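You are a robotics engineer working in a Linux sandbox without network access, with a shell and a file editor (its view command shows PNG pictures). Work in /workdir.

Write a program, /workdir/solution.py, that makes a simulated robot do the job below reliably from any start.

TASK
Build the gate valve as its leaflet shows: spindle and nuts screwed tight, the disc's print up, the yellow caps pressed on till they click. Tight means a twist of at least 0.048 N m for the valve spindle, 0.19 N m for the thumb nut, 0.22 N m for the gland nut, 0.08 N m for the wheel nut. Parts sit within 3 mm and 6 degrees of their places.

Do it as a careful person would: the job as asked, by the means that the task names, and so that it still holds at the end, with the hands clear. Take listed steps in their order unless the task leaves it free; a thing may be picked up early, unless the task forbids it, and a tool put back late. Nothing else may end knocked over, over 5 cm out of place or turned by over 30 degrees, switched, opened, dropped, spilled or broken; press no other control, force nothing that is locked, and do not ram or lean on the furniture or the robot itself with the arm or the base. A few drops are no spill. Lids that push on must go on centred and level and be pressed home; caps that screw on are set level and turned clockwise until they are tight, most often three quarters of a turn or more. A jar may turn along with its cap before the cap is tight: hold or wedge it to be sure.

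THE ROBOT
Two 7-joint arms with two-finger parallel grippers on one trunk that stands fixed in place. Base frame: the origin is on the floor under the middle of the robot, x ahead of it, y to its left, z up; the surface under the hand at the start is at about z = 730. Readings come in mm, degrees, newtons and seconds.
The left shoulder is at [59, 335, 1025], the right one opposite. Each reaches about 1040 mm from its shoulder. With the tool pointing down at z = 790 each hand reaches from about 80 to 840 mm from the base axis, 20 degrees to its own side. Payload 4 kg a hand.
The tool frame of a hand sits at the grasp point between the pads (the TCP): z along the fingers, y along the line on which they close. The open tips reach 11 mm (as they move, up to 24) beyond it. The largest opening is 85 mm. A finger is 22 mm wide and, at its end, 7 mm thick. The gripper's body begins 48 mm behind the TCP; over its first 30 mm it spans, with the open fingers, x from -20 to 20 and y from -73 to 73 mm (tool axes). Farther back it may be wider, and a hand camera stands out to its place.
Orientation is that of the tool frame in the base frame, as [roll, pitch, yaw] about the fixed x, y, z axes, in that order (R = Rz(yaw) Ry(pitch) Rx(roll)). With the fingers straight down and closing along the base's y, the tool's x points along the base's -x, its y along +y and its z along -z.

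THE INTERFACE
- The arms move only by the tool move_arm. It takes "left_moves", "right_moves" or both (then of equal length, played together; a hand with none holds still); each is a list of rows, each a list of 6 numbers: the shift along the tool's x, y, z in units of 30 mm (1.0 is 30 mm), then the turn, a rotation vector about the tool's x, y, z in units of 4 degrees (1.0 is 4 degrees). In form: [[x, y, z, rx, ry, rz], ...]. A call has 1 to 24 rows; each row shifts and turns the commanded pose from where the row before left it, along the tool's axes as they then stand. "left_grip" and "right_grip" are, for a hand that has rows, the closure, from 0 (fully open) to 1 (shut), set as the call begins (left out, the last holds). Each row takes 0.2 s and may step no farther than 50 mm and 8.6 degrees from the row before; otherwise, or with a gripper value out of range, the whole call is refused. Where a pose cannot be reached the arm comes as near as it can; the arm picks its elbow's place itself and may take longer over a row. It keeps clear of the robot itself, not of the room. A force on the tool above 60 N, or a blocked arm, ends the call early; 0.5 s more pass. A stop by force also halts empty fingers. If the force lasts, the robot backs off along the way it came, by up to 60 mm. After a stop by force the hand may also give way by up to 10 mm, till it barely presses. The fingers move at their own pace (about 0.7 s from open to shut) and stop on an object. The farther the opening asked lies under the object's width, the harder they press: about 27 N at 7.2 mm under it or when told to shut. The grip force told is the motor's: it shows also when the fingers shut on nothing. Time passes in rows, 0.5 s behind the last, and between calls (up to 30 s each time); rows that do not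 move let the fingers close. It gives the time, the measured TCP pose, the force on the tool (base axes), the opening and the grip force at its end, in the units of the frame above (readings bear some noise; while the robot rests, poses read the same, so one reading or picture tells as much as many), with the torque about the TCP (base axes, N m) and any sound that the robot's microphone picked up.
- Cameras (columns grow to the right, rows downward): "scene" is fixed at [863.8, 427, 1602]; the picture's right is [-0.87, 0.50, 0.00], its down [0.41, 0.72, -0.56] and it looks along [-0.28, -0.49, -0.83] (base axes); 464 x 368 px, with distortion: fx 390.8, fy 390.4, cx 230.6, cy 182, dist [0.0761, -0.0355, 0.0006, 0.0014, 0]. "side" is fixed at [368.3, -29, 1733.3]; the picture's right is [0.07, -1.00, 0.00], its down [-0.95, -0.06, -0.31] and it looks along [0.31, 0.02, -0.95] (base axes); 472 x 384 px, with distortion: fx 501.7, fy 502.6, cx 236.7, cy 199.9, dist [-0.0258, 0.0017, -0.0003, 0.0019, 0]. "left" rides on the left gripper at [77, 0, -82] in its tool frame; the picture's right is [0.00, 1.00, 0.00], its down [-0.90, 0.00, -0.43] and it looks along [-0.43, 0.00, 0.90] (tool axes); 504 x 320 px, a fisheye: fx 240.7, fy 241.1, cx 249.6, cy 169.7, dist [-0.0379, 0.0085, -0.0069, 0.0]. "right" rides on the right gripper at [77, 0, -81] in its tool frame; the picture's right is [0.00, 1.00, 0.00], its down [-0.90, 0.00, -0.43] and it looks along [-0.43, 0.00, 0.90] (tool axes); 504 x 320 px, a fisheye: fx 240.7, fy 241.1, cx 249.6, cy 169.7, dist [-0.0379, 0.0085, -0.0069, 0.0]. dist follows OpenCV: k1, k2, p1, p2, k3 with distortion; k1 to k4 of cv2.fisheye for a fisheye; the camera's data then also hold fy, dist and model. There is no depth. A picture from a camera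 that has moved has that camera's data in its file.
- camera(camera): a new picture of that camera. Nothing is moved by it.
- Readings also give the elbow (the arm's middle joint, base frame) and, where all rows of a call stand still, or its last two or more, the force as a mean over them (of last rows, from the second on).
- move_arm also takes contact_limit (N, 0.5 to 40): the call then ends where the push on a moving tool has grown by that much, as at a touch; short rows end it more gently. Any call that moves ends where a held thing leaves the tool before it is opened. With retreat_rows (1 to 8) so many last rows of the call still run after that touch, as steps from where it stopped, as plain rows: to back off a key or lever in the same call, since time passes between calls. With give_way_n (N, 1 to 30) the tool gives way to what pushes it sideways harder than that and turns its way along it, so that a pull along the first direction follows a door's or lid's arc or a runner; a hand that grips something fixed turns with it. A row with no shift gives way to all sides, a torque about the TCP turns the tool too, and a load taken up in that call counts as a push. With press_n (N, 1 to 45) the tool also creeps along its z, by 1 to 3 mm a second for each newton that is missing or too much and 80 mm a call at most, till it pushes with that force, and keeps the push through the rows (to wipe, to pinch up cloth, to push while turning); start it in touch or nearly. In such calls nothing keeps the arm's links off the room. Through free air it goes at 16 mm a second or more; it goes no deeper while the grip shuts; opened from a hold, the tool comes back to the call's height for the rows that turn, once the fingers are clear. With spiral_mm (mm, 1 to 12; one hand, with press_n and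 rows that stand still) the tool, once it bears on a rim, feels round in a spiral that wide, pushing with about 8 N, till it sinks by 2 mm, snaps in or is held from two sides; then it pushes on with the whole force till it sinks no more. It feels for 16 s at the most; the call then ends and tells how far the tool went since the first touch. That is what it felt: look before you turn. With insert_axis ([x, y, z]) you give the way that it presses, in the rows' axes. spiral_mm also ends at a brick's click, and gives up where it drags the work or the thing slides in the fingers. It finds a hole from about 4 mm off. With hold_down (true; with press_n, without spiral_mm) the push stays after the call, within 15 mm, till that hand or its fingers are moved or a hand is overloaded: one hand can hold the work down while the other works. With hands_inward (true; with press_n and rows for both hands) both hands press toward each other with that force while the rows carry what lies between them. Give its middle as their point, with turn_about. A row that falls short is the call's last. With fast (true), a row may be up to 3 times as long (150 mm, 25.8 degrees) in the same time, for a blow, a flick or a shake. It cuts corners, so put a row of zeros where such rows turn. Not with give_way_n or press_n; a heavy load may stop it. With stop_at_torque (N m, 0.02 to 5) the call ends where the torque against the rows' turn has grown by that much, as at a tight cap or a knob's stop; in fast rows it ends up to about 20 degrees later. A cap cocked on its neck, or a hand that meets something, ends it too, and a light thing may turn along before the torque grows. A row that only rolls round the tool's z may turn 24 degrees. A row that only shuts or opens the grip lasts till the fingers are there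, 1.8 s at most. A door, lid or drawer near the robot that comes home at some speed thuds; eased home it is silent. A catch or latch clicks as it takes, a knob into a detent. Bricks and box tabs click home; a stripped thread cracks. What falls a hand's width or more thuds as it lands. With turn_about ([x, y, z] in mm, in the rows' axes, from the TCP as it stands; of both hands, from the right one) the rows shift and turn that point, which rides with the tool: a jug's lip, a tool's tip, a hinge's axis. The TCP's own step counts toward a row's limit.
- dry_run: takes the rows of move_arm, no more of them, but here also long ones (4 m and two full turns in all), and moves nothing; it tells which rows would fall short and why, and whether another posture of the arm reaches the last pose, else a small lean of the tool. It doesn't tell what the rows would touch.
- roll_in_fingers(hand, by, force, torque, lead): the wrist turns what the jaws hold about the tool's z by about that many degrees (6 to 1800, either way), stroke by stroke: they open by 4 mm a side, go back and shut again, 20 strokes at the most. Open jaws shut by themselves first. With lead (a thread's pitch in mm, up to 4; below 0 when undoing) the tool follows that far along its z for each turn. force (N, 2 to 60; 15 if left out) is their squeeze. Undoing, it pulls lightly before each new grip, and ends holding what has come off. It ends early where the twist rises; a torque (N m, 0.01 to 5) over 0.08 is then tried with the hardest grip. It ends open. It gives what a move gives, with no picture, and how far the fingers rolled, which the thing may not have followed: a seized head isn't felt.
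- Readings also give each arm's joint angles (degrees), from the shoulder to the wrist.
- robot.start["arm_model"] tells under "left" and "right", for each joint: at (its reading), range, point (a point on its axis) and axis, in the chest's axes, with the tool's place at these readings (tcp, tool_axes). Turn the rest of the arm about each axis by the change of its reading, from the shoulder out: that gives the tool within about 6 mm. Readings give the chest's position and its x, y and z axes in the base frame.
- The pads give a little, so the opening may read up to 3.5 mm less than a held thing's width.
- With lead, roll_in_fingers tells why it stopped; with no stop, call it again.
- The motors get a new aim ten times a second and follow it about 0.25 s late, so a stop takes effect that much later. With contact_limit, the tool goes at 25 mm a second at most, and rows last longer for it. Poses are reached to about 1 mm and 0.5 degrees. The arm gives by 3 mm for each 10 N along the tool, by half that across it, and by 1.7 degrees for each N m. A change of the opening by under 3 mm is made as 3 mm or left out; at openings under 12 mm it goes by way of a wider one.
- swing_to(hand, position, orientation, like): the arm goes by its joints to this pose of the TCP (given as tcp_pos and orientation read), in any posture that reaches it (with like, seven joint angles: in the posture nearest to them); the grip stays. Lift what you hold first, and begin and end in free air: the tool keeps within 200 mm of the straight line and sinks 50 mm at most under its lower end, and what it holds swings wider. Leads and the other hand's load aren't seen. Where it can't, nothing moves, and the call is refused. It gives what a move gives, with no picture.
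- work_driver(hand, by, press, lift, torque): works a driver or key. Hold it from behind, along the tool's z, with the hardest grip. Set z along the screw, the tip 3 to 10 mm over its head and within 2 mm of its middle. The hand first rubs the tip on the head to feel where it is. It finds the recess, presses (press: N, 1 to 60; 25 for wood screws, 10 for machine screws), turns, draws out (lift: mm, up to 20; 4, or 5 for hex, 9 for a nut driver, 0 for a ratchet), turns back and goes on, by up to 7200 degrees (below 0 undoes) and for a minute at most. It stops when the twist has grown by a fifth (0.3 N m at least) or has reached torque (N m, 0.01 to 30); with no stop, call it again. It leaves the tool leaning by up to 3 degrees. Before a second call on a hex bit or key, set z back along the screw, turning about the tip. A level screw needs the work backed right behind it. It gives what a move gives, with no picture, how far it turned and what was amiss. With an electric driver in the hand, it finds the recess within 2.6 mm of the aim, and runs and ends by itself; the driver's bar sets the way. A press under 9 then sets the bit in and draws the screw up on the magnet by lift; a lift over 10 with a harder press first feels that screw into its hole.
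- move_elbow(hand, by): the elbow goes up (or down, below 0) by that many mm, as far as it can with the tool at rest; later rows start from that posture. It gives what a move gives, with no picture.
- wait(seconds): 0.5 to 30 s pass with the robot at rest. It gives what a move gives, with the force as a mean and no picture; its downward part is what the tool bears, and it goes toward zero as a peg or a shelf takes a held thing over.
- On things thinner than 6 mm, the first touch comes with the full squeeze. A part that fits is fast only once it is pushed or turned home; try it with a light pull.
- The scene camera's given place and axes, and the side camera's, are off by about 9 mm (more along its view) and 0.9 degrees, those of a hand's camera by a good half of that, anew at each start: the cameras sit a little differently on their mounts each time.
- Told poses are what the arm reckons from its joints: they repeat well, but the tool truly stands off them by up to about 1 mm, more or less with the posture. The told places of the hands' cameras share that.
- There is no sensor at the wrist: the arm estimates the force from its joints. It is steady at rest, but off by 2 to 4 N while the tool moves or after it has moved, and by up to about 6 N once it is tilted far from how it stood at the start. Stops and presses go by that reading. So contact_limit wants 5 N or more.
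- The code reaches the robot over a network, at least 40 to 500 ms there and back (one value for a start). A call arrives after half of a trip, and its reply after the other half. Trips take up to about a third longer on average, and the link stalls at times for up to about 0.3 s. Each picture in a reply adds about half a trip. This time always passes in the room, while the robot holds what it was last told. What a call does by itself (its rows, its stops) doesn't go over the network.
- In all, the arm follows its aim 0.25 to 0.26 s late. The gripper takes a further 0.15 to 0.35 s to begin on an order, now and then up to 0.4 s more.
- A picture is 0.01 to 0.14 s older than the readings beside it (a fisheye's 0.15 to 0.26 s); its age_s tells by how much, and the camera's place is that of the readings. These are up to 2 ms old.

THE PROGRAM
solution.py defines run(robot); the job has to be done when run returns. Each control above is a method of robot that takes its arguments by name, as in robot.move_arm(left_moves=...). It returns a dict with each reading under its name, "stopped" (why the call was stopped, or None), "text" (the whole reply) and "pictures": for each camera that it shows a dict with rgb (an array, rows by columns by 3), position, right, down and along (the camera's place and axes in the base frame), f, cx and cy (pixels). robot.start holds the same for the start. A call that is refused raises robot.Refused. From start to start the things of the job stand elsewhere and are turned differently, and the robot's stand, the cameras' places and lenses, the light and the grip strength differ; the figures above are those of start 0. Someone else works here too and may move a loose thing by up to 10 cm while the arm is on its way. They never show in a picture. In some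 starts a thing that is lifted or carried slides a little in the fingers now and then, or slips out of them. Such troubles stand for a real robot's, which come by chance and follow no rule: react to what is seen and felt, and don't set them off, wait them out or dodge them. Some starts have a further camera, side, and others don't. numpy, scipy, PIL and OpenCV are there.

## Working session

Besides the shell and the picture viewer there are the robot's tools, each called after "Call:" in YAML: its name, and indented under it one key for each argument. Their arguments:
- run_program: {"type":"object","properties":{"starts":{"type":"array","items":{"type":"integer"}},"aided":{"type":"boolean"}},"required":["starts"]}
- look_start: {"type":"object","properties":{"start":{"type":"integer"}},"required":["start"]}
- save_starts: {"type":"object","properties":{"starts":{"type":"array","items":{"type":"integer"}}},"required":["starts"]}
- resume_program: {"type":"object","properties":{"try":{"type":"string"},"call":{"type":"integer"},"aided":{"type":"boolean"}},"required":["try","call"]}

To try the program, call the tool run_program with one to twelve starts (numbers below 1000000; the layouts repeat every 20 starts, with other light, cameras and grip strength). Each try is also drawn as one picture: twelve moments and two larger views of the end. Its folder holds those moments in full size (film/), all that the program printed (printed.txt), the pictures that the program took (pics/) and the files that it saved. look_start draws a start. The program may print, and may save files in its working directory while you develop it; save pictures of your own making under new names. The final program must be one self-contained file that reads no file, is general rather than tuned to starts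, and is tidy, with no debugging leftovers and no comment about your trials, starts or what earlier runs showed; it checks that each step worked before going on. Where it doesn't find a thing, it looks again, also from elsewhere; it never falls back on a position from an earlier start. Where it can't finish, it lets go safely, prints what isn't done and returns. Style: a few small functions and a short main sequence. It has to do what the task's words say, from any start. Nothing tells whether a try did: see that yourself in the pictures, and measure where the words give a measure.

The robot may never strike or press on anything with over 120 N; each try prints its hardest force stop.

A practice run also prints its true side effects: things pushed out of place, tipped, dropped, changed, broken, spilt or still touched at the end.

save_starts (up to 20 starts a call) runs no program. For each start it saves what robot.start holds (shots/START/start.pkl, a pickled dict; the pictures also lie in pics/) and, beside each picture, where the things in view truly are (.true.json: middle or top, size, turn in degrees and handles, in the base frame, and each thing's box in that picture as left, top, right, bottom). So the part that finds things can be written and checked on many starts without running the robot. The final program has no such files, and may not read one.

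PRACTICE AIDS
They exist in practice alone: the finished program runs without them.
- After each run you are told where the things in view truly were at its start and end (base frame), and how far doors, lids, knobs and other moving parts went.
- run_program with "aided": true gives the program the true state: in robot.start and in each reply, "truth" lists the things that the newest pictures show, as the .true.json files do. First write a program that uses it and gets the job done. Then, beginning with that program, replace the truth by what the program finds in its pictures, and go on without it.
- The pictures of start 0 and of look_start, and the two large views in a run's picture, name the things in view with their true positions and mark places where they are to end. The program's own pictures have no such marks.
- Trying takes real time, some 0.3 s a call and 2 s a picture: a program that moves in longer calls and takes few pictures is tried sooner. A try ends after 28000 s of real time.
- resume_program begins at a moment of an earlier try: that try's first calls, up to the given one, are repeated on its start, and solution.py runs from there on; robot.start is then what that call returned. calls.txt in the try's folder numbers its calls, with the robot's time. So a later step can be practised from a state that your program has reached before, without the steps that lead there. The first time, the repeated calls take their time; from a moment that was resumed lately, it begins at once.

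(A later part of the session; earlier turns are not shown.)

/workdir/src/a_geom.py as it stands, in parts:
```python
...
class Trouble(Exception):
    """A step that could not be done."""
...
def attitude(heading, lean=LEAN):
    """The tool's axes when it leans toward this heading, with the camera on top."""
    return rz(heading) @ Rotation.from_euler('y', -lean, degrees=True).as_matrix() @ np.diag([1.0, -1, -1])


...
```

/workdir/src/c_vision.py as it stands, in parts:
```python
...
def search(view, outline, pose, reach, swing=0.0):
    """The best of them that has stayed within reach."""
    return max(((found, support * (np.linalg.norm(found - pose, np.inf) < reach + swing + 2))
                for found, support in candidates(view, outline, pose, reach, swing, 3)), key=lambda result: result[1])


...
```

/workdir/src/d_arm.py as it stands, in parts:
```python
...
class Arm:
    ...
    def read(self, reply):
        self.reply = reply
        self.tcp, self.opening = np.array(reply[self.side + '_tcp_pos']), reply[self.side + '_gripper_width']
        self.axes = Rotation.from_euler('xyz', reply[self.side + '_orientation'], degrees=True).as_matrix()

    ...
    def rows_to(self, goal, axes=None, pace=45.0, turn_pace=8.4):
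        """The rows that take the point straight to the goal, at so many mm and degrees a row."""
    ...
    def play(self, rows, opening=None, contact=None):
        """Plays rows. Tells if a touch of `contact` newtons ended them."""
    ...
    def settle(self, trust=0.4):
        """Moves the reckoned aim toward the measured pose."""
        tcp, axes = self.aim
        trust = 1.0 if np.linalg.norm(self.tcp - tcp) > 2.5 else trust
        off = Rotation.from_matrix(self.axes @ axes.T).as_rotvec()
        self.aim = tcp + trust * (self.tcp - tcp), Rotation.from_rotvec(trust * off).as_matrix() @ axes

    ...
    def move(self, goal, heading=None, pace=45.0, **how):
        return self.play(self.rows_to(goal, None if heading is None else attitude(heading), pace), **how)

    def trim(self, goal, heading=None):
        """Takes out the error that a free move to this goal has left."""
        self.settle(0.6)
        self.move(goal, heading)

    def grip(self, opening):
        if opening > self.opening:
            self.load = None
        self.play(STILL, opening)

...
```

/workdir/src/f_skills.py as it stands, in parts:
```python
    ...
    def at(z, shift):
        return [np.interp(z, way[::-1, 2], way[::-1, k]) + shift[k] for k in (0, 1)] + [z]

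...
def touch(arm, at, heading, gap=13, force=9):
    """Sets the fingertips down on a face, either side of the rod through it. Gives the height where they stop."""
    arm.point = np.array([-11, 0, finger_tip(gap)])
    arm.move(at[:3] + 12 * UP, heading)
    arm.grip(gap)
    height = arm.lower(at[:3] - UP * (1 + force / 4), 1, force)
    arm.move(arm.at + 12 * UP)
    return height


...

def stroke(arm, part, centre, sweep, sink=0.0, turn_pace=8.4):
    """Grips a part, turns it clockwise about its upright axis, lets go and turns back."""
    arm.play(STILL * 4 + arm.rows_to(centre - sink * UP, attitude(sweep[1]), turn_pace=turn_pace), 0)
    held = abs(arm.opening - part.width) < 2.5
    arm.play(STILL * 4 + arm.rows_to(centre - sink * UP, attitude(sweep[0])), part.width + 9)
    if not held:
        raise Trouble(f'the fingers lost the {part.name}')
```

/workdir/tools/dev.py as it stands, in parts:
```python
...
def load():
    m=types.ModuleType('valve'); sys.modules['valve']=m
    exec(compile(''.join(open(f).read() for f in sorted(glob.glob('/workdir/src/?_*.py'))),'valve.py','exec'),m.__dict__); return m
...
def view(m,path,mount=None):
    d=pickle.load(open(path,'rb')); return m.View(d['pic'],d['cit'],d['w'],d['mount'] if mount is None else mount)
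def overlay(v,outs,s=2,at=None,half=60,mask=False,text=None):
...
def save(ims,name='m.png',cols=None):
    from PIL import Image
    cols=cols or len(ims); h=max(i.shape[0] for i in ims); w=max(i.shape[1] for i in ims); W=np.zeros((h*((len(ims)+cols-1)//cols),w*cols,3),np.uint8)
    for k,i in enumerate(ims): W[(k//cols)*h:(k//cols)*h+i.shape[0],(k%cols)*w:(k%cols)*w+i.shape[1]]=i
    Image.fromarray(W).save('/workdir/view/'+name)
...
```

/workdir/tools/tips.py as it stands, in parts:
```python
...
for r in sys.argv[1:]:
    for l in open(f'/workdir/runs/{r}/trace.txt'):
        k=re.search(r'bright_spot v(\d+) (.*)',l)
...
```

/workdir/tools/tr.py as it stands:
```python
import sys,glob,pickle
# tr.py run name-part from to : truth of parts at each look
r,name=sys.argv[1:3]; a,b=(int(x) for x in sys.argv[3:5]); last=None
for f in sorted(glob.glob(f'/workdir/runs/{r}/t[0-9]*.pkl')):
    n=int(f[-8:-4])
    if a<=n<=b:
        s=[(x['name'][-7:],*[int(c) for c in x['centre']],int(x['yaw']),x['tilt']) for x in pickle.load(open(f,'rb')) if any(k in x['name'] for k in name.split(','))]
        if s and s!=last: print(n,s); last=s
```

```bash
cd /workdir && python3 - <<'E'
f='src/f_skills.py'
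s=open(f).read()
a=s.index('def stroke')
s=s[:a]+'''def stroke(arm, part, centre, sweep, sink=0.0, turn_pace=8.4):
    """Grips a part, turns it clockwise about its upright axis, lets go and turns back."""
    closing = arm.rows_to(centre, attitude(sweep[0]))[:4] + STILL * 3
    arm.play(closing + arm.rows_to(centre - sink * UP, attitude(sweep[1]), turn_pace=turn_pace), 0)
    held = abs(arm.opening - part.width) < 2.5
    arm.play(STILL * 4 + arm.rows_to(centre - sink * UP, attitude(sweep[0])), part.width + 9)
    arm.settle(0.7)
    if not held:
        raise Trouble(f'the fingers lost the {part.name}')
'''.replace('[:4]','')
s=s.replace('''    arm.move(at[:3] + 12 * UP, heading)
    arm.grip(gap)
''','''    arm.move(at[:3] + 12 * UP, heading)
    arm.trim(at[:3] + 12 * UP, heading)
    arm.grip(gap)
''')
open(f,'w').write(s)
E
python3 tools/mock.py
```

```text
wedge 41; spindle 228; gasket 39; thrust washer 54; bonnet 68; washer 1 44; washer 2 37; thumb nut 1 376; thumb nut 2 362; cap 1 49; cap 2 47; packing ring 1 50; packing ring 2 44; packing ring 3 44; gland 44; gland nut 269; handwheel 51; disc 35; wheel nut 306; 
 2261.8000000000593 958 81
```

Call:
run_program:
  starts: [44,45,46,47,48,49,50,51]
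  aided: true

```text
start 44: the program ran to its end; ended at 738 s after 377 calls; force stops 0; side effects: none; picture: runs/037_start44/film.png
truly, at the start (base frame, mm): gate wedge middle [742.0, 274.0, 785.0], turned -98.0 degrees; thrust washer middle [729.0, 162.0, 757.0], turned -98.0 degrees; bonnet gasket middle [578.0, 241.0, 758.0], turned -98.0 degrees; valve bonnet middle [590.0, 39.0, 762.0], turned -95.0 degrees; bonnet washer middle [761.0, -268.0, 757.0], turned -100.0 degrees; bonnet washer middle [707.0, -259.0, 757.0], turned -100.0 degrees; packing ring middle [667.0, 284.0, 757.0], turned -98.0 degrees; packing ring middle [660.0, 230.0, 757.0], turned -98.0 degrees; packing ring middle [653.0, 177.0, 757.0], turned -98.0 degrees; packing gland middle [653.0, -249.0, 754.0], turned -100.0 degrees; spare handwheel middle [609.0, -159.0, 734.0], turned -88.0 degrees; wheel disc middle [644.0, -302.0, 757.0], turned -100.0 degrees; valve spindle middle [736.0, 215.0, 807.0], turned -98.0 degrees; thumb nut middle [752.0, -321.0, 755.0], turned -100.0 degrees; stud cap middle [742.0, -375.0, 755.0], turned -100.0 degrees; thumb nut middle [698.0, -312.0, 755.0], turned -100.0 degrees
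truly, at the end (base frame, mm): gate wedge middle [740.0, -20.0, 787.0], turned -90.0 degrees; thrust washer middle [708.0, 195.0, 749.0], turned -161.0 degrees; bonnet gasket middle [740.0, -20.0, 809.0], turned -90.0 degrees; valve bonnet middle [590.0, 39.0, 762.0], turned -95.0 degrees; bonnet washer middle [761.0, -268.0, 757.0], turned -100.0 degrees; bonnet washer middle [707.0, -259.0, 757.0], turned -100.0 degrees; packing ring middle [667.0, 284.0, 757.0], turned -98.0 degrees; packing ring middle [660.0, 230.0, 757.0], turned -98.0 degrees; packing ring middle [653.0, 177.0, 757.0], turned -98.0 degrees; packing gland middle [653.0, -249.0, 754.0], turned -100.0 degrees; spare handwheel middle [609.0, -159.0, 734.0], turned -88.0 degrees; wheel disc middle [644.0, -302.0, 757.0], turned -100.0 degrees; valve spindle middle [736.0, -20.0, 865.0], turned -90.0 degrees; thumb nut middle [752.0, -321.0, 755.0], turned -100.0 degrees; stud cap middle [742.0, -375.0, 755.0], turned -100.0 degrees; thumb nut middle [698.0, -312.0, 755.0], turned -100.0 degrees
#233 the thrust washer does not go on; trying again
#307 the thrust washer does not go on; trying again
#337 the fingers missed the thrust washer; trying again
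#370 the fingers did not get down to the thrust washer
#372 Stopped: the thrust washer could not be put on. Not done: thrust washer, bonnet, washer 1, washer 2, thumb nut 1, thumb nut 2, cap 1, cap 2, packing ring 1, packing ring 2, packing ring 3, gland, gland nut, handwheel, disc, wheel nut.
end #377 t738

start 45: the program ran to its end; ended at 2824 s after 1141 calls; force stops 0; side effects: none; picture: runs/037_start45/film.png
truly, at the start (base frame, mm): gate wedge middle [789.0, 281.0, 785.0], turned -120.0 degrees; thrust washer middle [733.0, 183.0, 757.0], turned -120.0 degrees; bonnet gasket middle [624.0, 314.0, 758.0], turned -120.0 degrees; valve bonnet middle [595.0, 26.0, 762.0], turned -90.0 degrees; bonnet washer middle [789.0, -318.0, 757.0], turned -128.0 degrees; bonnet washer middle [746.0, -284.0, 757.0], turned -128.0 degrees; packing ring middle [723.0, 319.0, 757.0], turned -120.0 degrees; packing ring middle [696.0, 272.0, 757.0], turned -120.0 degrees; packing ring middle [668.0, 225.0, 757.0], turned -120.0 degrees; packing gland middle [702.0, -250.0, 754.0], turned -128.0 degrees; spare handwheel middle [592.0, -112.0, 734.0], turned -62.0 degrees; wheel disc middle [669.0, -293.0, 757.0], turned -128.0 degrees; valve spindle middle [760.0, 229.0, 807.0], turned -120.0 degrees; thumb nut middle [756.0, -361.0, 755.0], turned -128.0 degrees; stud cap middle [722.0, -403.0, 755.0], turned -128.0 degrees; thumb nut middle [712.0, -327.0, 755.0], turned -128.0 degrees
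truly, at the end (base frame, mm): gate wedge middle [740.0, -20.0, 787.0], turned -92.0 degrees; thrust washer middle [739.0, -20.0, 835.0], turned -140.0 degrees; bonnet gasket middle [740.0, -20.0, 809.0], turned 90.0 degrees; valve bonnet middle [740.0, -20.0, 843.0], turned -91.0 degrees; bonnet washer middle [740.0, -74.0, 821.0], turned -103.0 degrees; bonnet washer middle [741.0, 34.0, 821.0], turned -157.0 degrees; packing ring middle [740.0, -20.0, 867.0], turned -125.0 degrees; packing ring middle [740.0, -20.0, 861.0], turned -125.0 degrees; packing ring middle [740.0, -20.0, 855.0], turned -147.0 degrees; packing gland middle [740.0, -20.0, 876.0], turned -130.0 degrees; spare handwheel middle [740.0, -21.0, 904.0], turned -117.0 degrees; wheel disc middle [740.0, -21.0, 910.0], turned -133.0 degrees; valve spindle middle [740.0, -20.0, 865.0], turned -118.0 degrees; thumb nut middle [740.0, -74.0, 829.0], turned -60.0 degrees; stud cap middle [740.0, -74.0, 846.0], turned -103.0 degrees; thumb nut middle [740.0, 34.0, 829.0], turned 167.0 degrees
#133 the spindle does not go on; trying again
end #1141 t2824

start 46: the program ran to its end; ended at 2579 s after 1150 calls; force stops 2, the hardest at 61 N; side effects: none; picture: runs/037_start46/film.png
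truly, at the start (base frame, mm): gate wedge middle [768.0, 299.0, 785.0], turned -99.0 degrees; thrust washer middle [752.0, 187.0, 757.0], turned -99.0 degrees; bonnet gasket middle [603.0, 269.0, 758.0], turned -99.0 degrees; valve bonnet middle [586.0, 14.0, 762.0], turned -79.0 degrees; bonnet washer middle [755.0, -248.0, 757.0], turned -100.0 degrees; bonnet washer middle [701.0, -239.0, 757.0], turned -100.0 degrees; packing ring middle [693.0, 310.0, 757.0], turned -99.0 degrees; packing ring middle [685.0, 257.0, 757.0], turned -99.0 degrees; packing ring middle [677.0, 203.0, 757.0], turned -99.0 degrees; packing gland middle [647.0, -229.0, 754.0], turned -100.0 degrees; spare handwheel middle [619.0, -120.0, 734.0], turned -57.0 degrees; wheel disc middle [637.0, -282.0, 757.0], turned -100.0 degrees; valve spindle middle [760.0, 240.0, 807.0], turned -99.0 degrees; thumb nut middle [746.0, -301.0, 755.0], turned -100.0 degrees; stud cap middle [736.0, -355.0, 755.0], turned -100.0 degrees; thumb nut middle [691.0, -292.0, 755.0], turned -100.0 degrees
truly, at the end (base frame, mm): gate wedge middle [740.0, -20.0, 787.0], turned -92.0 degrees; thrust washer middle [740.0, -21.0, 836.0], turned -87.0 degrees; bonnet gasket middle [740.0, -20.0, 809.0], turned -90.0 degrees; valve bonnet middle [740.0, -20.0, 843.0], turned -91.0 degrees; packing ring middle [740.0, -20.0, 861.0], turned -103.0 degrees; packing ring middle [581.0, 35.0, 739.0], turned 56.0 degrees; packing ring middle [740.0, -20.0, 855.0], turned -103.0 degrees; packing gland middle [740.0, -21.0, 872.0], turned -118.0 degrees; spare handwheel middle [740.0, -21.0, 905.0], turned 80.0 degrees; wheel disc middle [740.0, -21.0, 910.0], turned -103.0 degrees; valve spindle middle [740.0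, -21.0, 865.0], turned -101.0 degrees; thumb nut middle [740.0, -74.0, 829.0], turned -55.0 degrees; stud cap middle [740.0, -74.0, 846.0], turned -75.0 degrees; thumb nut middle [740.0, 34.0, 829.0], turned -163.0 degrees; stud cap middle [740.0, 34.0, 846.0], turned -136.0 degrees; gland nut middle [740.0, -20.0, 877.0], turned -23.0 degrees
#80 the spindle slipped out of the fingers; trying again
#669 the packing ring 2 slipped out of the fingers; trying again
#714 the packing ring 2 was not found; trying again
#770 the fingers did not get down to the packing ring 2; trying again
#787 the fingers did not get down to the packing ring 2
#789 FAILED packing ring 2 the packing ring 2 could not be put on
end #1150 t2579

start 47: the program ran to its end; ended at 2631 s after 1016 calls; force stops 0; side effects: none; picture: runs/037_start47/film.png
truly, at the start (base frame, mm): gate wedge middle [727.0, 290.0, 785.0], turned -89.0 degrees; thrust washer middle [731.0, 177.0, 757.0], turned -89.0 degrees; bonnet gasket middle [570.0, 232.0, 758.0], turned -89.0 degrees; valve bonnet middle [568.0, 44.0, 762.0], turned -78.0 degrees; bonnet washer middle [755.0, -301.0, 757.0], turned -125.0 degrees; bonnet washer middle [710.0, -270.0, 757.0], turned -125.0 degrees; packing ring middle [652.0, 288.0, 757.0], turned -89.0 degrees; packing ring middle [653.0, 234.0, 757.0], turned -89.0 degrees; packing ring middle [654.0, 180.0, 757.0], turned -89.0 degrees; packing gland middle [665.0, -238.0, 754.0], turned -125.0 degrees; spare handwheel middle [575.0, -90.0, 734.0], turned -100.0 degrees; wheel disc middle [634.0, -283.0, 757.0], turned -125.0 degrees; valve spindle middle [730.0, 230.0, 807.0], turned -89.0 degrees; thumb nut middle [724.0, -346.0,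 755.0], turned -125.0 degrees; stud cap middle [694.0, -390.0, 755.0], turned -125.0 degrees; thumb nut middle [679.0, -314.0, 755.0], turned -125.0 degrees
truly, at the end (base frame, mm): gate wedge middle [740.0, -20.0, 787.0], turned -92.0 degrees; thrust washer middle [741.0, -21.0, 836.0], turned -93.0 degrees; bonnet gasket middle [740.0, -20.0, 809.0], turned -90.0 degrees; valve bonnet middle [740.0, -20.0, 843.0], turned -91.0 degrees; bonnet washer middle [739.0, -74.0, 821.0], turned -100.0 degrees; bonnet washer middle [740.0, 34.0, 821.0], turned -160.0 degrees; packing ring middle [740.0, -20.0, 867.0], turned -89.0 degrees; packing ring middle [740.0, -20.0, 861.0], turned -95.0 degrees; packing ring middle [740.0, -20.0, 855.0], turned -99.0 degrees; packing gland middle [740.0, -20.0, 876.0], turned -126.0 degrees; spare handwheel middle [740.0, -21.0, 905.0], turned -92.0 degrees; wheel disc middle [740.0, -21.0, 910.0], turned -123.0 degrees; valve spindle middle [740.0, -20.0, 865.0], turned -92.0 degrees; thumb nut middle [740.0, -74.0, 829.0], turned -97.0 degrees; stud cap middle [740.0, -74.0, 846.0], turned -100.0 degrees; thumb nut middle [740.0, 34.0, 829.0], turned 161.0 degrees
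#437 the fingers did not get down to the thumb nut 2; trying again
end #1016 t2631

start 48: the program ran to its end; ended at 2869 s after 1073 calls; force stops 0; side effects: none; picture: runs/037_start48/film.png
truly, at the start (base frame, mm): gate wedge middle [738.0, 317.0, 785.0], turned -76.0 degrees; thrust washer middle [768.0, 208.0, 757.0], turned -76.0 degrees; bonnet gasket middle [598.0, 225.0, 758.0], turned -76.0 degrees; valve bonnet middle [567.0, 19.0, 762.0], turned -92.0 degrees; bonnet washer middle [761.0, -239.0, 757.0], turned -97.0 degrees; bonnet washer middle [706.0, -233.0, 757.0], turned -97.0 degrees; packing ring middle [665.0, 298.0, 757.0], turned -76.0 degrees; packing ring middle [679.0, 245.0, 757.0], turned -76.0 degrees; packing ring middle [692.0, 193.0, 757.0], turned -76.0 degrees; packing gland middle [652.0, -226.0, 754.0], turned -97.0 degrees; spare handwheel middle [566.0, -112.0, 734.0], turned -74.0 degrees; wheel disc middle [645.0, -280.0, 757.0], turned -97.0 degrees; valve spindle middle [754.0, 260.0, 807.0], turned -76.0 degrees; thumb nut middle [755.0, -293.0, 755.0], turned -97.0 degrees; stud cap middle [748.0, -346.0, 755.0], turned -97.0 degrees; thumb nut middle [700.0, -286.0, 755.0], turned -97.0 degrees
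truly, at the end (base frame, mm): gate wedge middle [740.0, -20.0, 787.0], turned -92.0 degrees; thrust washer middle [740.0, -21.0, 835.0], turned -63.0 degrees; bonnet gasket middle [739.0, -21.0, 809.0], turned -90.0 degrees; valve bonnet middle [740.0, -20.0, 843.0], turned -91.0 degrees; packing ring middle [740.0, -21.0, 867.0], turned -94.0 degrees; packing ring middle [740.0, -21.0, 861.0], turned -85.0 degrees; packing ring middle [740.0, -20.0, 855.0], turned -91.0 degrees; packing gland middle [740.0, -21.0, 876.0], turned -95.0 degrees; spare handwheel middle [739.0, -21.0, 904.0], turned -92.0 degrees; wheel disc middle [739.0, -20.0, 910.0], turned -95.0 degrees; valve spindle middle [740.0, -20.0, 865.0], turned -91.0 degrees; thumb nut middle [740.0, -74.0, 829.0], turned -52.0 degrees; stud cap middle [740.0, -74.0, 846.0], turned -71.0 degrees; thumb nut middle [740.0, 34.0, 829.0], turned -159.0 degrees; stud cap middle [740.0, 34.0, 846.0], turned -134.0 degrees; gland nut middle [740.0, -20.0, 877.0], turned -48.0 degrees
#299 the bonnet does not go on; trying again
#767 the packing ring 2 sticks out of the neck
end #1073 t2868

start 49: the program ran to its end; ended at 2374 s after 1015 calls; force stops 0; side effects: none; picture: runs/037_start49/film.png
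truly, at the start (base frame, mm): gate wedge middle [771.0, 298.0, 785.0], turned -86.0 degrees; thrust washer middle [780.0, 185.0, 757.0], turned -86.0 degrees; bonnet gasket middle [616.0, 231.0, 758.0], turned -86.0 degrees; valve bonnet middle [572.0, 24.0, 762.0], turned -59.0 degrees; bonnet washer middle [761.0, -217.0, 757.0], turned -98.0 degrees; bonnet washer middle [706.0, -209.0, 757.0], turned -98.0 degrees; packing ring middle [695.0, 291.0, 757.0], turned -86.0 degrees; packing ring middle [699.0, 237.0, 757.0], turned -86.0 degrees; packing ring middle [703.0, 183.0, 757.0], turned -86.0 degrees; packing gland middle [652.0, -201.0, 754.0], turned -98.0 degrees; spare handwheel middle [610.0, -112.0, 734.0], turned -73.0 degrees; wheel disc middle [644.0, -255.0, 757.0], turned -98.0 degrees; valve spindle middle [776.0, 238.0, 807.0], turned -86.0 degrees; thumb nut middle [753.0, -271.0, 755.0], turned -98.0 degrees; stud cap middle [745.0, -324.0, 755.0], turned -98.0 degrees; thumb nut middle [698.0, -263.0, 755.0], turned -98.0 degrees
truly, at the end (base frame, mm): gate wedge middle [740.0, -20.0, 787.0], turned -91.0 degrees; thrust washer middle [740.0, -20.0, 835.0], turned -76.0 degrees; bonnet gasket middle [740.0, -21.0, 809.0], turned -90.0 degrees; valve bonnet middle [740.0, -21.0, 843.0], turned -91.0 degrees; bonnet washer middle [740.0, -74.0, 821.0], turned -79.0 degrees; bonnet washer middle [740.0, 34.0, 821.0], turned -136.0 degrees; packing ring middle [740.0, -20.0, 867.0], turned -96.0 degrees; packing ring middle [740.0, -20.0, 861.0], turned -92.0 degrees; packing ring middle [740.0, -20.0, 855.0], turned -91.0 degrees; packing gland middle [740.0, -21.0, 876.0], turned -100.0 degrees; spare handwheel middle [740.0, -21.0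, 904.0], turned -91.0 degrees; wheel disc middle [740.0, -21.0, 910.0], turned -101.0 degrees; valve spindle middle [740.0, -20.0, 865.0], turned -91.0 degrees; thumb nut middle [740.0, -74.0, 829.0], turned -65.0 degrees; stud cap middle [740.0, -74.0, 846.0], turned -72.0 degrees; thumb nut middle [740.0, 34.0, 829.0], turned -174.0 degrees
#746 the packing ring 3 sticks out of the neck
end #1015 t2374

start 50: the program ran to its end; ended at 3096 s after 1305 calls; force stops 0; side effects: none; picture: runs/037_start50/film.png
truly, at the start (base frame, mm): gate wedge middle [743.0, 337.0, 785.0], turned -73.0 degrees; thrust washer middle [777.0, 229.0, 757.0], turned -73.0 degrees; bonnet gasket middle [607.0, 238.0, 758.0], turned -73.0 degrees; valve bonnet middle [569.0, 50.0, 762.0], turned -77.0 degrees; bonnet washer middle [721.0, -216.0, 757.0], turned -86.0 degrees; bonnet washer middle [666.0, -220.0, 757.0], turned -86.0 degrees; packing ring middle [671.0, 314.0, 757.0], turned -73.0 degrees; packing ring middle [686.0, 262.0, 757.0], turned -73.0 degrees; packing ring middle [702.0, 210.0, 757.0], turned -73.0 degrees; packing gland middle [611.0, -224.0, 754.0], turned -86.0 degrees; spare handwheel middle [577.0, -82.0, 734.0], turned -62.0 degrees; wheel disc middle [615.0, -278.0, 757.0], turned -86.0 degrees; valve spindle middle [761.0, 279.0, 807.0], turned -73.0 degrees; thumb nut middle [725.0, -270.0, 755.0], turned -86.0 degrees; stud cap middle [729.0, -323.0, 755.0], turned -86.0 degrees; thumb nut middle [670.0, -274.0, 755.0], turned -86.0 degrees
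truly, at the end (base frame, mm): gate wedge middle [740.0, -20.0, 787.0], turned -92.0 degrees; thrust washer middle [740.0, -21.0, 836.0], turned -77.0 degrees; bonnet gasket middle [740.0, -20.0, 809.0], turned -89.0 degrees; valve bonnet middle [741.0, -21.0, 843.0], turned -90.0 degrees; packing ring middle [741.0, -21.0, 861.0], turned -78.0 degrees; packing ring middle [741.0, -21.0, 855.0], turned -78.0 degrees; packing ring middle [164.0, -136.0, 55.0], turned -97.0 degrees; packing gland middle [741.0, -21.0, 872.0], turned -116.0 degrees; spare handwheel middle [741.0, -22.0, 905.0], turned -91.0 degrees; wheel disc middle [741.0, -22.0, 910.0], turned -88.0 degrees; valve spindle middle [740.0, -21.0, 865.0], turned -92.0 degrees; thumb nut middle [740.0, -74.0, 829.0], turned -41.0 degrees; stud cap middle [740.0, -74.0, 846.0], turned -60.0 degrees; thumb nut middle [740.0, 34.0, 829.0], turned -149.0 degrees; stud cap middle [740.0, 34.0, 846.0], turned -150.0 degrees; gland nut middle [741.0, -21.0, 877.0], turned -118.0 degrees
#210 the gasket does not go on; trying again
#826 the packing ring 1 does not go on; trying again
#894 the packing ring 1 does not go on; trying again
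#916 the packing ring 1 slipped out of the fingers; trying again
#963 the packing ring 1 was not seen from close by
#965 FAILED packing ring 1 the packing ring 1 could not be put on
end #1305 t3096

start 51: the program ran to its end; ended at 2431 s after 973 calls; force stops 0; side effects: none; picture: runs/037_start51/film.png
truly, at the start (base frame, mm): gate wedge middle [764.0, 317.0, 785.0], turned -94.0 degrees; thrust washer middle [757.0, 205.0, 757.0], turned -94.0 degrees; bonnet gasket middle [602.0, 275.0, 758.0], turned -94.0 degrees; valve bonnet middle [620.0, 39.0, 762.0], turned -84.0 degrees; bonnet washer middle [754.0, -204.0, 757.0], turned -90.0 degrees; bonnet washer middle [699.0, -205.0, 757.0], turned -90.0 degrees; packing ring middle [689.0, 322.0, 757.0], turned -94.0 degrees; packing ring middle [685.0, 269.0, 757.0], turned -94.0 degrees; packing ring middle [681.0, 215.0, 757.0], turned -94.0 degrees; packing gland middle [644.0, -205.0, 754.0], turned -90.0 degrees; spare handwheel middle [558.0, -119.0, 734.0], turned -85.0 degrees; wheel disc middle [645.0, -259.0, 757.0], turned -90.0 degrees; valve spindle middle [761.0, 258.0, 807.0], turned -94.0 degrees; thumb nut middle [755.0, -258.0, 755.0], turned -90.0 degrees; stud cap middle [755.0, -312.0, 755.0], turned -90.0 degrees; thumb nut middle [700.0, -259.0, 755.0], turned -90.0 degrees
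truly, at the end (base frame, mm): gate wedge middle [740.0, -20.0, 787.0], turned -92.0 degrees; thrust washer middle [740.0, -20.0, 836.0], turned -88.0 degrees; bonnet gasket middle [740.0, -20.0, 809.0], turned -90.0 degrees; valve bonnet middle [740.0, -21.0, 843.0], turned -91.0 degrees; bonnet washer middle [739.0, -74.0, 821.0], turned -95.0 degrees; bonnet washer middle [740.0, 33.0, 821.0], turned -156.0 degrees; packing ring middle [740.0, -20.0, 867.0], turned -84.0 degrees; packing ring middle [740.0, -20.0, 861.0], turned -97.0 degrees; packing ring middle [740.0, -20.0, 855.0], turned -97.0 degrees; packing gland middle [740.0, -20.0, 876.0], turned -116.0 degrees; spare handwheel middle [740.0, -21.0, 905.0], turned -94.0 degrees; wheel disc middle [740.0, -21.0, 910.0], turned -90.0 degrees; valve spindle middle [740.0, -21.0, 865.0], turned -92.0 degrees; thumb nut middle [740.0, -74.0, 829.0], turned -48.0 degrees; stud cap middle [740.0, -74.0, 846.0], turned -61.0 degrees; thumb nut middle [740.0, 34.0, 829.0], turned -154.0 degrees
end #973 t2431
```

```bash
cd /workdir && cat > tools/seg.py <<'E'
import sys,re
# seg.py run from to : compact trace
r=sys.argv[1]; a,b=int(sys.argv[2]),int(sys.argv[3])
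for l in open(f'/workdir/runs/{r}/trace.txt'):
    n=int(l.split()[0][1:])
    if a<=n<=b:
        l=re.sub(r' t\d+','',l.strip(),1); l=re.sub(r'\s+',' ',l); l=l.replace('[ ','[').replace(' ]',']').replace('lower ','').replace('search ','').replace(' 0. 0.]',']')
        l=re.sub(r'(\d\.\d)\d',r'\1',l) if 'xy' in l else l
        print(l[:130])
E
python3 tools/seg.py 037_start44 134 240 | awk 'NR<28'; python3 tools/tr.py 037_start44 spindle,thrust 130 377; grep -E "calibrate" runs/037_start44/trace.txt
```

```text
#141 ==== 2 gasket
#145 take_aim v145 d[-0.11 1.2] s0.71
#150 approach v150 d[-0.05 0.89 0. 0.02] s1.00
#155 fetch gasket w58.0 h-98 point[-7.34 0. 16.59] later-90
#159 see_in_hand v159 d[-0.95 0.22 0. -0.27] s0.79
#162 descend z841.3 (+0.3) xy[-0.2 0.2] F[0.1 -1.6 -0.4]
#163 descend z836.0 (+0.0) xy[0.1 0.1] F[-0.1 -1.5 -0.6]
#166 check_seat v166 d[-0.34 1.47 0. -0.48] s0.86
#166 ==== 3 thrust washer
#170 take_aim v170 d[-0.74 0.61] s0.90
#185 approach v185 d[-0.79 0.55] s1.00
#190 fetch thrust washer w21.2 h-20 point[-6.25 0. 19.99] later-27
#194 see_in_hand v194 d[-0.24 -1.11] s0.83
#197 descend z923.7 (+4.7) xy[1.3 -0.2] F[-0.1 -0.5 5.2]
#200 ease_in z923.7 (+4.5) xy[0.8 -1.] F[0.1 -0.8 5.]
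#203 ease_in z923.7 (+4.5) xy[1.0 -1.0] F[0.4 -0.5 3.5]
#206 ease_in z923.6 (+4.4) xy[1.7 -0.3] F[0.3 -0.4 4.1]
#209 ease_in z923.5 (+4.3) xy[0.9 -0.4] F[-0.4 -0.3 3.7]
#212 ease_in z923.5 (+4.3) xy[1.4 0.4] F[-0.9 -1.8 3.]
#215 ease_in z923.6 (+4.4) xy[0.9 -0.6] F[-0.2 -1.5 2.]
#218 ease_in z923.6 (+4.4) xy[0.1 -1.0] F[0.1 -1.2 1.9]
#221 ease_in z923.5 (+4.3) xy[0.1 -0.8] F[0. -0.7 3.6]
#224 ease_in z923.5 (+4.3) xy[1.2 -0.9] F[-0.9 -1.4 4.]
#227 ease_in z923.5 (+4.3) xy[0.8 -0.9] F[-1.2 -1.4 3.7]
#230 ease_in z923.8 (+4.6) xy[0.8 -0.5] F[-0.2 -0.9 3.4]
#233 ease_in z923.8 (+4.6) xy[0.5 -0.4] F[-1.2 -1.5 3.5]
#233 PRINT the thrust washer does not go on; trying again
145 [(' washer', 729, 162, 757, -98, 0), ('spindle', 737, -20, 865, -90, 2)]
194 [(' washer', 741, -21, 934, -104, 1), ('spindle', 737, -20, 865, -90, 2)]
244 [(' washer', 728, 163, 757, -97, 0), ('spindle', 735, -20, 865, -90, 3)]
259 [(' washer', 728, 163, 757, -97, 0), ('spindle', 737, -21, 865, -90, 2)]
268 [(' washer', 740, -20, 933, -104, 1), ('spindle', 737, -21, 865, -90, 2)]
318 [(' washer', 728, 164, 760, -98, 25), ('spindle', 735, -21, 865, -90, 3)]
333 [(' washer', 728, 164, 760, -98, 25), ('spindle', 737, -21, 865, -90, 2)]
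343 [(' washer', 708, 195, 749, -161, 180), ('spindle', 737, -21, 865, -90, 2)]
358 [(' washer', 708, 195, 749, -161, 180), ('spindle', 736, -20, 865, -90, 2)]
#22 t46 calibrate True mount[-2.88  5.52  0.92  0.    1.24  0.48] tray[ 668.23 -307.27  748.    -10.12] valve[740.51 -20.61 730.    -0.04]
#41 t78 calibrate True mount[-5.34 -1.23  3.06  0.13 -0.54  0.23] tray[651.47 231.56 748.    -7.84] valve[739.15 -20.14 730.    -0.11]/workdir/tools/seg.py:7: DeprecationWarning: 'count' is passed as positional argument
  l=re.sub(r' t\d+','',l.strip(),1); l=re.sub(r'\s+',' ',l); l=l.replace('[ ','[').replace(' ]',']').replace('lower ','').replace('search ','').replace(' 0. 0.]',']')
```

```bash
cd /workdir && sed -i "s/l=re.sub(r' t\\\\d+','',l.strip(),1)/l=re.sub(r' t\\\\d+','',l.strip(),count=1)/" tools/seg.py && cat > tools/tip2.py <<'E'
import sys; sys.path.insert(0,'/workdir/tools')
import dev,glob,re,pickle,numpy as np; m=dev.load()
ims=[]
for r in sys.argv[2:]:
    step=None
    for l in open(f'/workdir/runs/{r}/trace.txt'):
        k=re.search(r'==== (\d+)',l)
        if k: step=int(k[1]); first=True
        k=re.search(r'take_aim v(\d+)',l)
        if k and str(step) in sys.argv[1].split(',') and first:
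            first=False
            n=int(k[1]); v=dev.view(m,f'/workdir/runs/{r}/v{n:04d}.pkl')
            t=pickle.load(open(f'/workdir/runs/{r}/t{n:04d}.pkl','rb')); s=[(x['centre'][:2],x['tilt']) for x in t if x['name']=='valve spindle']
            ims.append(dev.overlay(v,[],4,(740,-20,924),32,text=f'{r[-2:]} {n} {s[0][0][0]:.0f} {s[0][0][1]:.0f}'))
dev.save(ims[:32],'m.png',8)
E
python3 tools/tip2.py 3,11 037_start{44,45,46,47,48,49,50,51}
```

```text
(no output)
```

View /workdir/view/m.png

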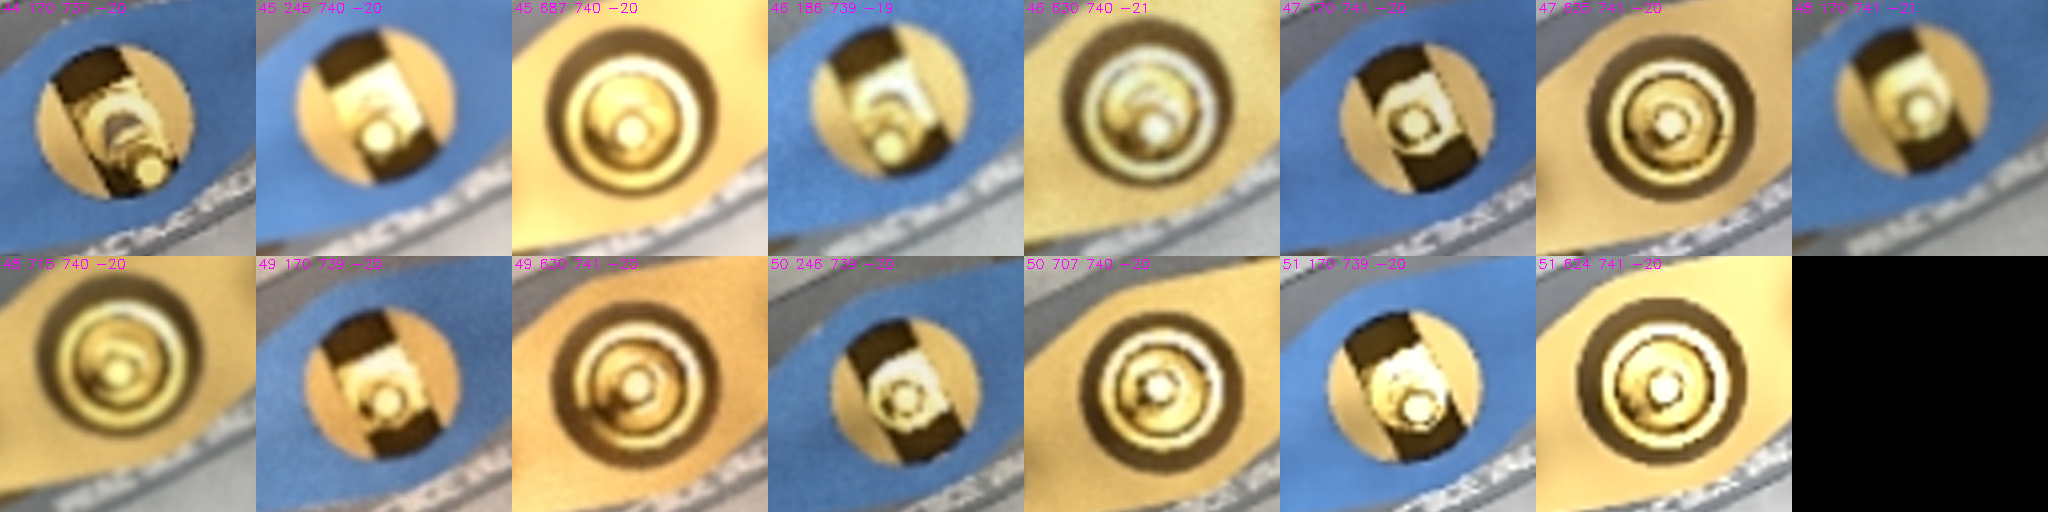

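```bash
cd /workdir && echo "--45"; python3 tools/seg.py 037_start45 66 95 | head -12; python3 tools/seg.py 037_start45 134 165 | head -14;  python3 tools/tr.py 037_start45 spindle,wedge 60 165; echo "--46"; python3 tools/seg.py 037_start46 66 110; python3 tools/tr.py 037_start46 spindle 60 110; sed -n '76,84p' runs/037_start46/log.txt | cut -d' ' -f1-26,36- | cut -c1-260
```

```text
--45
#66 check_seat v66 d[-2.28 0.24] s0.93
#66 ==== 1 spindle
#70 take_aim v70 d[-2.4 0.05] s1.00
#75 approach v75 d[-0.05 0.75] s0.81
#80 fetch spindle w7.2 h-55 point[-58.34 0. 86.27] later-25
#85 descend z829.2 (+2.2) xy[0.3 0.4] F[1.2 1.8 4.7]
#88 ease_in z829.3 (+4.6) xy[1.7 -1.0] F[0.8 2.5 4.2]
#91 ease_in z829.5 (+4.7) xy[1.5 -1.2] F[1.2 2. 4.2]
#94 ease_in z829.5 (+4.8) xy[2.1 -0.1] F[2. 1.6 -0.2]
#139 put_back z762.8 (+15.8) xy[0.6 -0.3] F[2.2 0.2 1.5] STOP
#145 take_aim v145 d[-1.97 1.07] s0.96
#150 approach v150 d[-1.05 0.57] s0.85
#155 fetch spindle w10.1 h-55 point[-58.28 -0. 86.21] later-25
#161 descend z819.4 (+0.4) xy[0.2 0.2] F[2.5 0.2 0.8]
#162 descend z815.6 (+3.6) xy[1.3 0.0] F[1.6 -0.2 6.2]
66 [('e wedge', 740, -21, 787, -90, 2), ('spindle', 760, 229, 807, -120, 0)]
145 [('e wedge', 740, -20, 787, -90, 1), ('spindle', 759, 229, 807, -146, 0)]
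--46
#66 check_seat v66 d[-1.2 -0.35] s0.87
#66 ==== 1 spindle
#70 take_aim v70 d[-1.45 -0.27] s0.98
#75 approach v75 d[0.03 -0.12] s0.89
#80 PRINT the spindle slipped out of the fingers; trying again
#86 take_aim v86 d[-0.49 -0.46] s0.89
#91 approach v91 d[-0.26 -0.74] s0.81
#96 fetch spindle w10.0 h-34 point[-58.83 -0. 86.63] later-25
#102 descend z819.1 (+0.1) xy[0.5 -0.1] F[-0.6 -0.1 0.2]
#103 descend z814.3 (+2.3) xy[0.9 -0.3] F[-0.6 1. 4.2]
66 [('spindle', 760, 240, 807, -99, 0)]
86 [('spindle', 760, 239, 807, -106, 0)]
76 t126.9 move_arm left 1 {} p 754.2 244.4 901.3 o 179.9 -38.1 -33.9 F 0.4 -1.2 1.4 T 0.20 0.54 0.12 w 23.2 g 0.1
77 t129.9 move_arm left 12 {'contact_limit': 12} p 753.7 244.1 855.7 o 179.9 -38.1 -33.9 F -0.6 -1.1 -0.4 T 0.02 0.17 0.12 w 23.2 g
78 t131.1 move_arm left 3 {'contact_limit': 9} p 753.5 244.1 851.1 o 179.9 -38.1 -33.9 F -0.2 -0.3 0.0 T 0.09 0.24 0.31 w 23.2 g
79 t132.3 move_arm left 1 {'left_grip': 1.0} p 753.5 244.2 851.3 o 179.9 -38.1 -33.9 F -0.2 -0.3 0.3 T 0.08 0.23 0.32 w 10.0 g
80 t134.7 move_arm left 9 {} p 754.6 243.8 887.1 o 180.0 -38.0 -34.0 F -1.2 0.2 -1.6 T -0.20 0.08 -0.06 w 5.6 g 24.2
81 t136.0 move_arm left 1 {'left_grip': 0.74} p 754.7 243.8 887.2 o 180.0 -38.0 -34.0 F -1.2 0.0 -0.8 T -0.21 0.08 -0.05 w 22.0 g
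82 t137.9 move_arm left 3 {} p 755.6 243.9 1002.7 o 179.9 -38.0 -34.0 F -1.2 1.1 0.0 T -0.21 0.02 -0.01 w 22.0 g 0.1
83 t140.5 move_arm left 6 {} p 734.4 -16.1 1004.0 o -179.7 -37.9 -25.3 F -0.4 -0.9 0.1 T 0.25 0.27 0.29 w 22.0 g 0.2
84 t142.5 swing_to left 0 {} p 733.6 -16.4 1004.6 o -179.7 -38.0 -25.3 F -1.5 0.6 -0.5 T -0.09 0.15 0.09 w 22.0 g 0.1
```

```bash
cd /workdir && echo "--46"; python3 tools/seg.py 037_start46 659 790 | cut -c1-100; python3 tools/tr.py 037_start46 'ng ring' 659 790 | cut -c1-200; sed -n '666,671p' runs/037_start46/log.txt | cut -d' ' -f1-26,36- | cut -c1-300;  grep -n -i "stopped" runs/037_start46/log.txt | grep -v contact_limit | cut -d' ' -f1-26,36- | cut -c1-330
```

```text
--46
#663 approach v663 d[0.08 -0.19] s0.98
#668 fetch packing ring 2 w17.6 h-20 point[-7.79 0. 23.] later-27
#669 PRINT the packing ring 2 slipped out of the fingers; trying again
#675 take_aim v675 d[-0.64 -0.11] s1.00
#675 bright_spot v675 d[0.6 -0.2] c63
#680 approach v680 d[1.06 -2.06] s0.41
#684 find packing ring 2 [751.58 188.13 748. 0.]
#689 approach v689 d[1.62 -1.57] s0.43
#693 find packing ring 2 [759.79 240.75 748. 0.]
#698 approach v698 d[-0.18 -1.6] s0.45
#714 PRINT the packing ring 2 was not found; trying again
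#720 take_aim v720 d[-0.56 -0.16] s0.98
#720 bright_spot v720 d[0.4 -0.2] c66
#725 approach v725 d[-0.39 0.69] s0.50
#729 find packing ring 2 [753.21 188.82 748. 0.]
#734 approach v734 d[0.55 -0.58] s0.43
#738 find packing ring 2 [760.45 239.37 748. 0.]
#743 approach v743 d[-1.43 2.18] s0.55
#747 find packing ring 2 [678.22 202.53 748. 0.]
#752 approach v752 d[-0.56 1.76] s0.43
#759 find packing ring 2 [696.97 -24.69 730. 0.]
#765 approach v765 d[1.52 4.95] s0.61
#768 fetch z837.5 (+95.5) xy[-0.1 -0.5] F[-4.8 3.5 2.7] STOP
#770 fetch z837.2 (+100.2) xy[-0.2 -0.1] F[-3.3 2.9 1.5] STOP
#770 PRINT the fingers did not get down to the packing ring 2; trying again
#776 take_aim v776 d[-0.57 -0.09] s1.00
#776 bright_spot v776 d[-0.2 -1.2] c58
#782 approach v782 d[-1.05 -6.49] s0.68
#785 fetch z835.5 (+93.5) xy[2.3 6.8] F[-2.1 1.4 2.1] STOP
#787 fetch z835.5 (+98.5) xy[2.1 6.9] F[-1.4 0.3 1.4] STOP
#787 PRINT the fingers did not get down to the packing ring 2
#789 PRINT FAILED packing ring 2 the packing ring 2 could not be put on
663 [('ng ring', 693, 310, 757, -99, 0), ('ng ring', 685, 257, 757, -99, 0), ('ng ring', 740, -20, 855, -107, 0)]
675 [('ng ring', 693, 310, 757, -99, 0), ('ng ring', 581, 35, 739, 56, 90), ('ng ring', 740, -20, 855, -107, 0)]
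765 [('ng ring', 693, 310, 757, -99, 0), ('ng ring', 581, 35, 739, 56, 90), ('ng ring', 740, -21, 855, -106, 0)]
666 t1540.1 move_arm left 3 {'contact_limit': 9} p 677.1 259.5 776.9 o -179.8 -38.2 -20.1 F -2.1 -0.4 0.8 T 0.23 0.11 0.09 w 30.8 g
667 t1541.5 move_arm left 1 {'left_grip': 1.0} p 677.1 259.6 776.9 o -179.8 -38.1 -20.1 F -2.1 -0.4 0.8 T 0.24 0.11 0.09 w 17.6 g
668 t1542.9 move_arm left 4 {} p 677.0 259.3 791.2 o -179.8 -38.2 -20.1 F -1.8 -1.1 -0.1 T 0.36 -0.02 0.07 w 17.6 g 26.3
669 t1545.4 move_arm left 12 {} p 708.5 98.3 1007.6 o 179.8 -37.7 -24.1 F 0.2 -1.4 0.2 T 0.17 0.31 0.24 w 0.0 g 21.1 thud stopped in row 10 (left hand): the held thing left the tool; the commanded pose is now the measured one
670 t1547.0 move_arm left 1 {'left_grip': 0.74} p 708.6 98.3 1007.5 o 179.9 -37.8 -24.1 F 0.6 -0.7 0.5 T 0.01 0.20 0.13 w 22.0 g
671 t1547.8 move_arm left 1 {} p 709.0 98.3 1004.3 o 179.9 -37.8 -24.1 F 0.1 -1.1 1.2 T 0.25 0.30 0.14 w 22.0 g 0.1
669:669 t1545.4 move_arm left 12 {} p 708.5 98.3 1007.6 o 179.8 -37.7 -24.1 F 0.2 -1.4 0.2 T 0.17 0.31 0.24 w 0.0 g 21.1 thud stopped in row 10 (left hand): the held thing left the tool; the commanded pose is now the measured one
```

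```bash
cd /workdir && echo "--50"; python3 tools/seg.py 037_start50 703 965 | grep -v ease_in | cut -c1-100; python3 tools/seg.py 037_start50 722 735 | cut -c1-100; python3 tools/tr.py 037_start50 'ng ring' 703 965 | cut -c1-200;  sed -n '914,917p' runs/037_start50/log.txt | cut -d' ' -f1-26,36- | cut -c1-300
```

```text
--50
#707 take_aim v707 d[-0.81 -0.22] s0.95
#707 bright_spot v707 d[-0.4 0.6] c79
#712 approach v712 d[-0.54 -0.18] s1.00
#717 fetch packing ring 1 w17.6 h-20 point[-8.07 0. 22.88] later-27
#721 see_in_hand v721 d[-3.99 1.37] s0.82
#724 descend z923.9 (+4.9) xy[1.5 -0.6] F[1.3 -0.1 3.6]
#752 descend z919.7 (+0.7) xy[0.3 -0.3] F[0.2 -0.3 -0.1]
#754 descend z905.8 (+28.3) xy[0.4 -0.4] F[-0.5 -0.7 -0.5] STOP
#786 descend z893.4 (+15.9) xy[0.7 1.2] F[0.8 -0.8 -0.3] STOP
#826 PRINT the packing ring 1 does not go on; trying again
#832 put_back z757.7 (+4.7) xy[-0.0 0.2] F[-1.9 -0.2 7.7]
#838 take_aim v838 d[-0.29 -0.6] s0.97
#838 bright_spot v838 d[0.8 -2.2] c53
#843 approach v843 d[2.93 -1.46] s0.75
#848 fetch packing ring 1 w17.9 h-20 point[-8.74 0. 22.62] later-27
#852 see_in_hand v852 d[-0.88 -0.86] s0.53
#855 descend z919.3 (+0.3) xy[-0.0 -0.6] F[1.2 -1.3 -1.9]
#858 descend z899.2 (+21.7) xy[1.1 -1.6] F[0.6 -1. -0.7] STOP
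#894 PRINT the packing ring 1 does not go on; trying again
#899 put_back z753.6 (+0.6) xy[0.0 -0.0] F[1.3 0.3 -1.]
#905 take_aim v905 d[-0.47 -0.57] s0.98
#905 bright_spot v905 d[-0.4 -2.4] c60
#910 approach v910 d[-0.21 -0.01] s0.80
#915 fetch packing ring 1 w17.6 h-20 point[-8.74 0. 22.25] later-27
#916 PRINT the packing ring 1 slipped out of the fingers; trying again
#922 take_aim v922 d[-0.61 -0.25] s0.98
#922 bright_spot v922 d[-0.4 -2.4] c41
#927 approach v927 d[-0.56 0.76] s0.48
#931 find packing ring 1 [766.27 280.92 748. 0.]
#936 approach v936 d[-7.24 -3.03] s0.48
#940 find packing ring 1 [702.79 208.9 748. 0.]
#945 approach v945 d[-2.68 1.91] s0.50
#949 find packing ring 1 [775.34 227.36 748. 0.]
#954 approach v954 d[-1.1 -1.12] s0.43
#958 find packing ring 1 [697.48 99.18 730. 0.]
#963 approach v963 d[-0.12 1.65] s0.41
#963 PRINT the packing ring 1 was not seen from close by
#965 PRINT FAILED packing ring 1 the packing ring 1 could not be put on
#724 descend z923.9 (+4.9) xy[1.5 -0.6] F[1.3 -0.1 3.6]
#727 ease_in z923.8 (+4.4) xy[1.1 0.1] F[0.7 0.1 2.8]
#730 ease_in z923.6 (+4.2) xy[1.3 0.0] F[0.5 0. 2.2]
#733 ease_in z923.7 (+4.3) xy[1.4 -0.2] F[-0.1 -1.1 3.6]
707 [('ng ring', 671, 314, 757, -73, 0), ('ng ring', 686, 262, 757, -73, 0), ('ng ring', 702, 210, 757, -73, 0)]
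721 [('ng ring', 671, 314, 757, -73, 0), ('ng ring', 686, 262, 757, -73, 0), ('ng ring', 739, -21, 935, -80, 0)]
838 [('ng ring', 671, 314, 757, -73, 0), ('ng ring', 686, 262, 757, -73, 0), ('ng ring', 705, 209, 760, -70, 29)]
852 [('ng ring', 671, 314, 757, -73, 0), ('ng ring', 686, 262, 757, -73, 0), ('ng ring', 741, -24, 939, -84, 30)]
905 [('ng ring', 671, 314, 757, -73, 0), ('ng ring', 686, 262, 757, -73, 0), ('ng ring', 705, 209, 760, -75, 30)]
922 [('ng ring', 671, 313, 757, -73, 0), ('ng ring', 686, 262, 757, -73, 0), ('ng ring', 164, -136, 55, -97, 90)]
931 [('ng ring', 671, 313, 757, -73, 0), ('ng ring', 686, 262, 757, -73, 0), ('ng ring', 164, -136, 55, -96, 90)]
940 [('ng ring', 671, 313, 757, -73, 0), ('ng ring', 686, 262, 757, -73, 0), ('ng ring', 164, -136, 55, -97, 90)]
914 t2120.4 move_arm left 1 {'left_grip': 1.0} p 697.2 210.6 776.9 o 179.7 -38.1 -19.8 F 1.6 0.6 -1.4 T -0.14 -0.04 0.15 w 17.6 g
915 t2122.0 move_arm left 4 {} p 698.1 210.5 790.8 o 179.7 -38.1 -19.8 F 1.5 -1.8 -3.2 T -0.05 -0.01 0.03 w 17.6 g 24.9
916 t2123.8 move_arm left 11 {} p 698.3 207.3 1006.2 o 179.6 -38.0 -19.7 F 1.6 -1.4 -2.1 T -0.03 0.13 0.19 w 0.0 g 20.4 thud stopped in row 6 (left hand): the held thing left the tool; the commanded pose is now the measured one
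917 t2125.2 move_arm left 1 {'left_grip': 0.74} p 698.3 207.2 1006.6 o 179.7 -38.1 -19.8 F 1.5 -0.9 -1.7 T -0.08 0.16 0.10 w 21.8 g heard: thud
```

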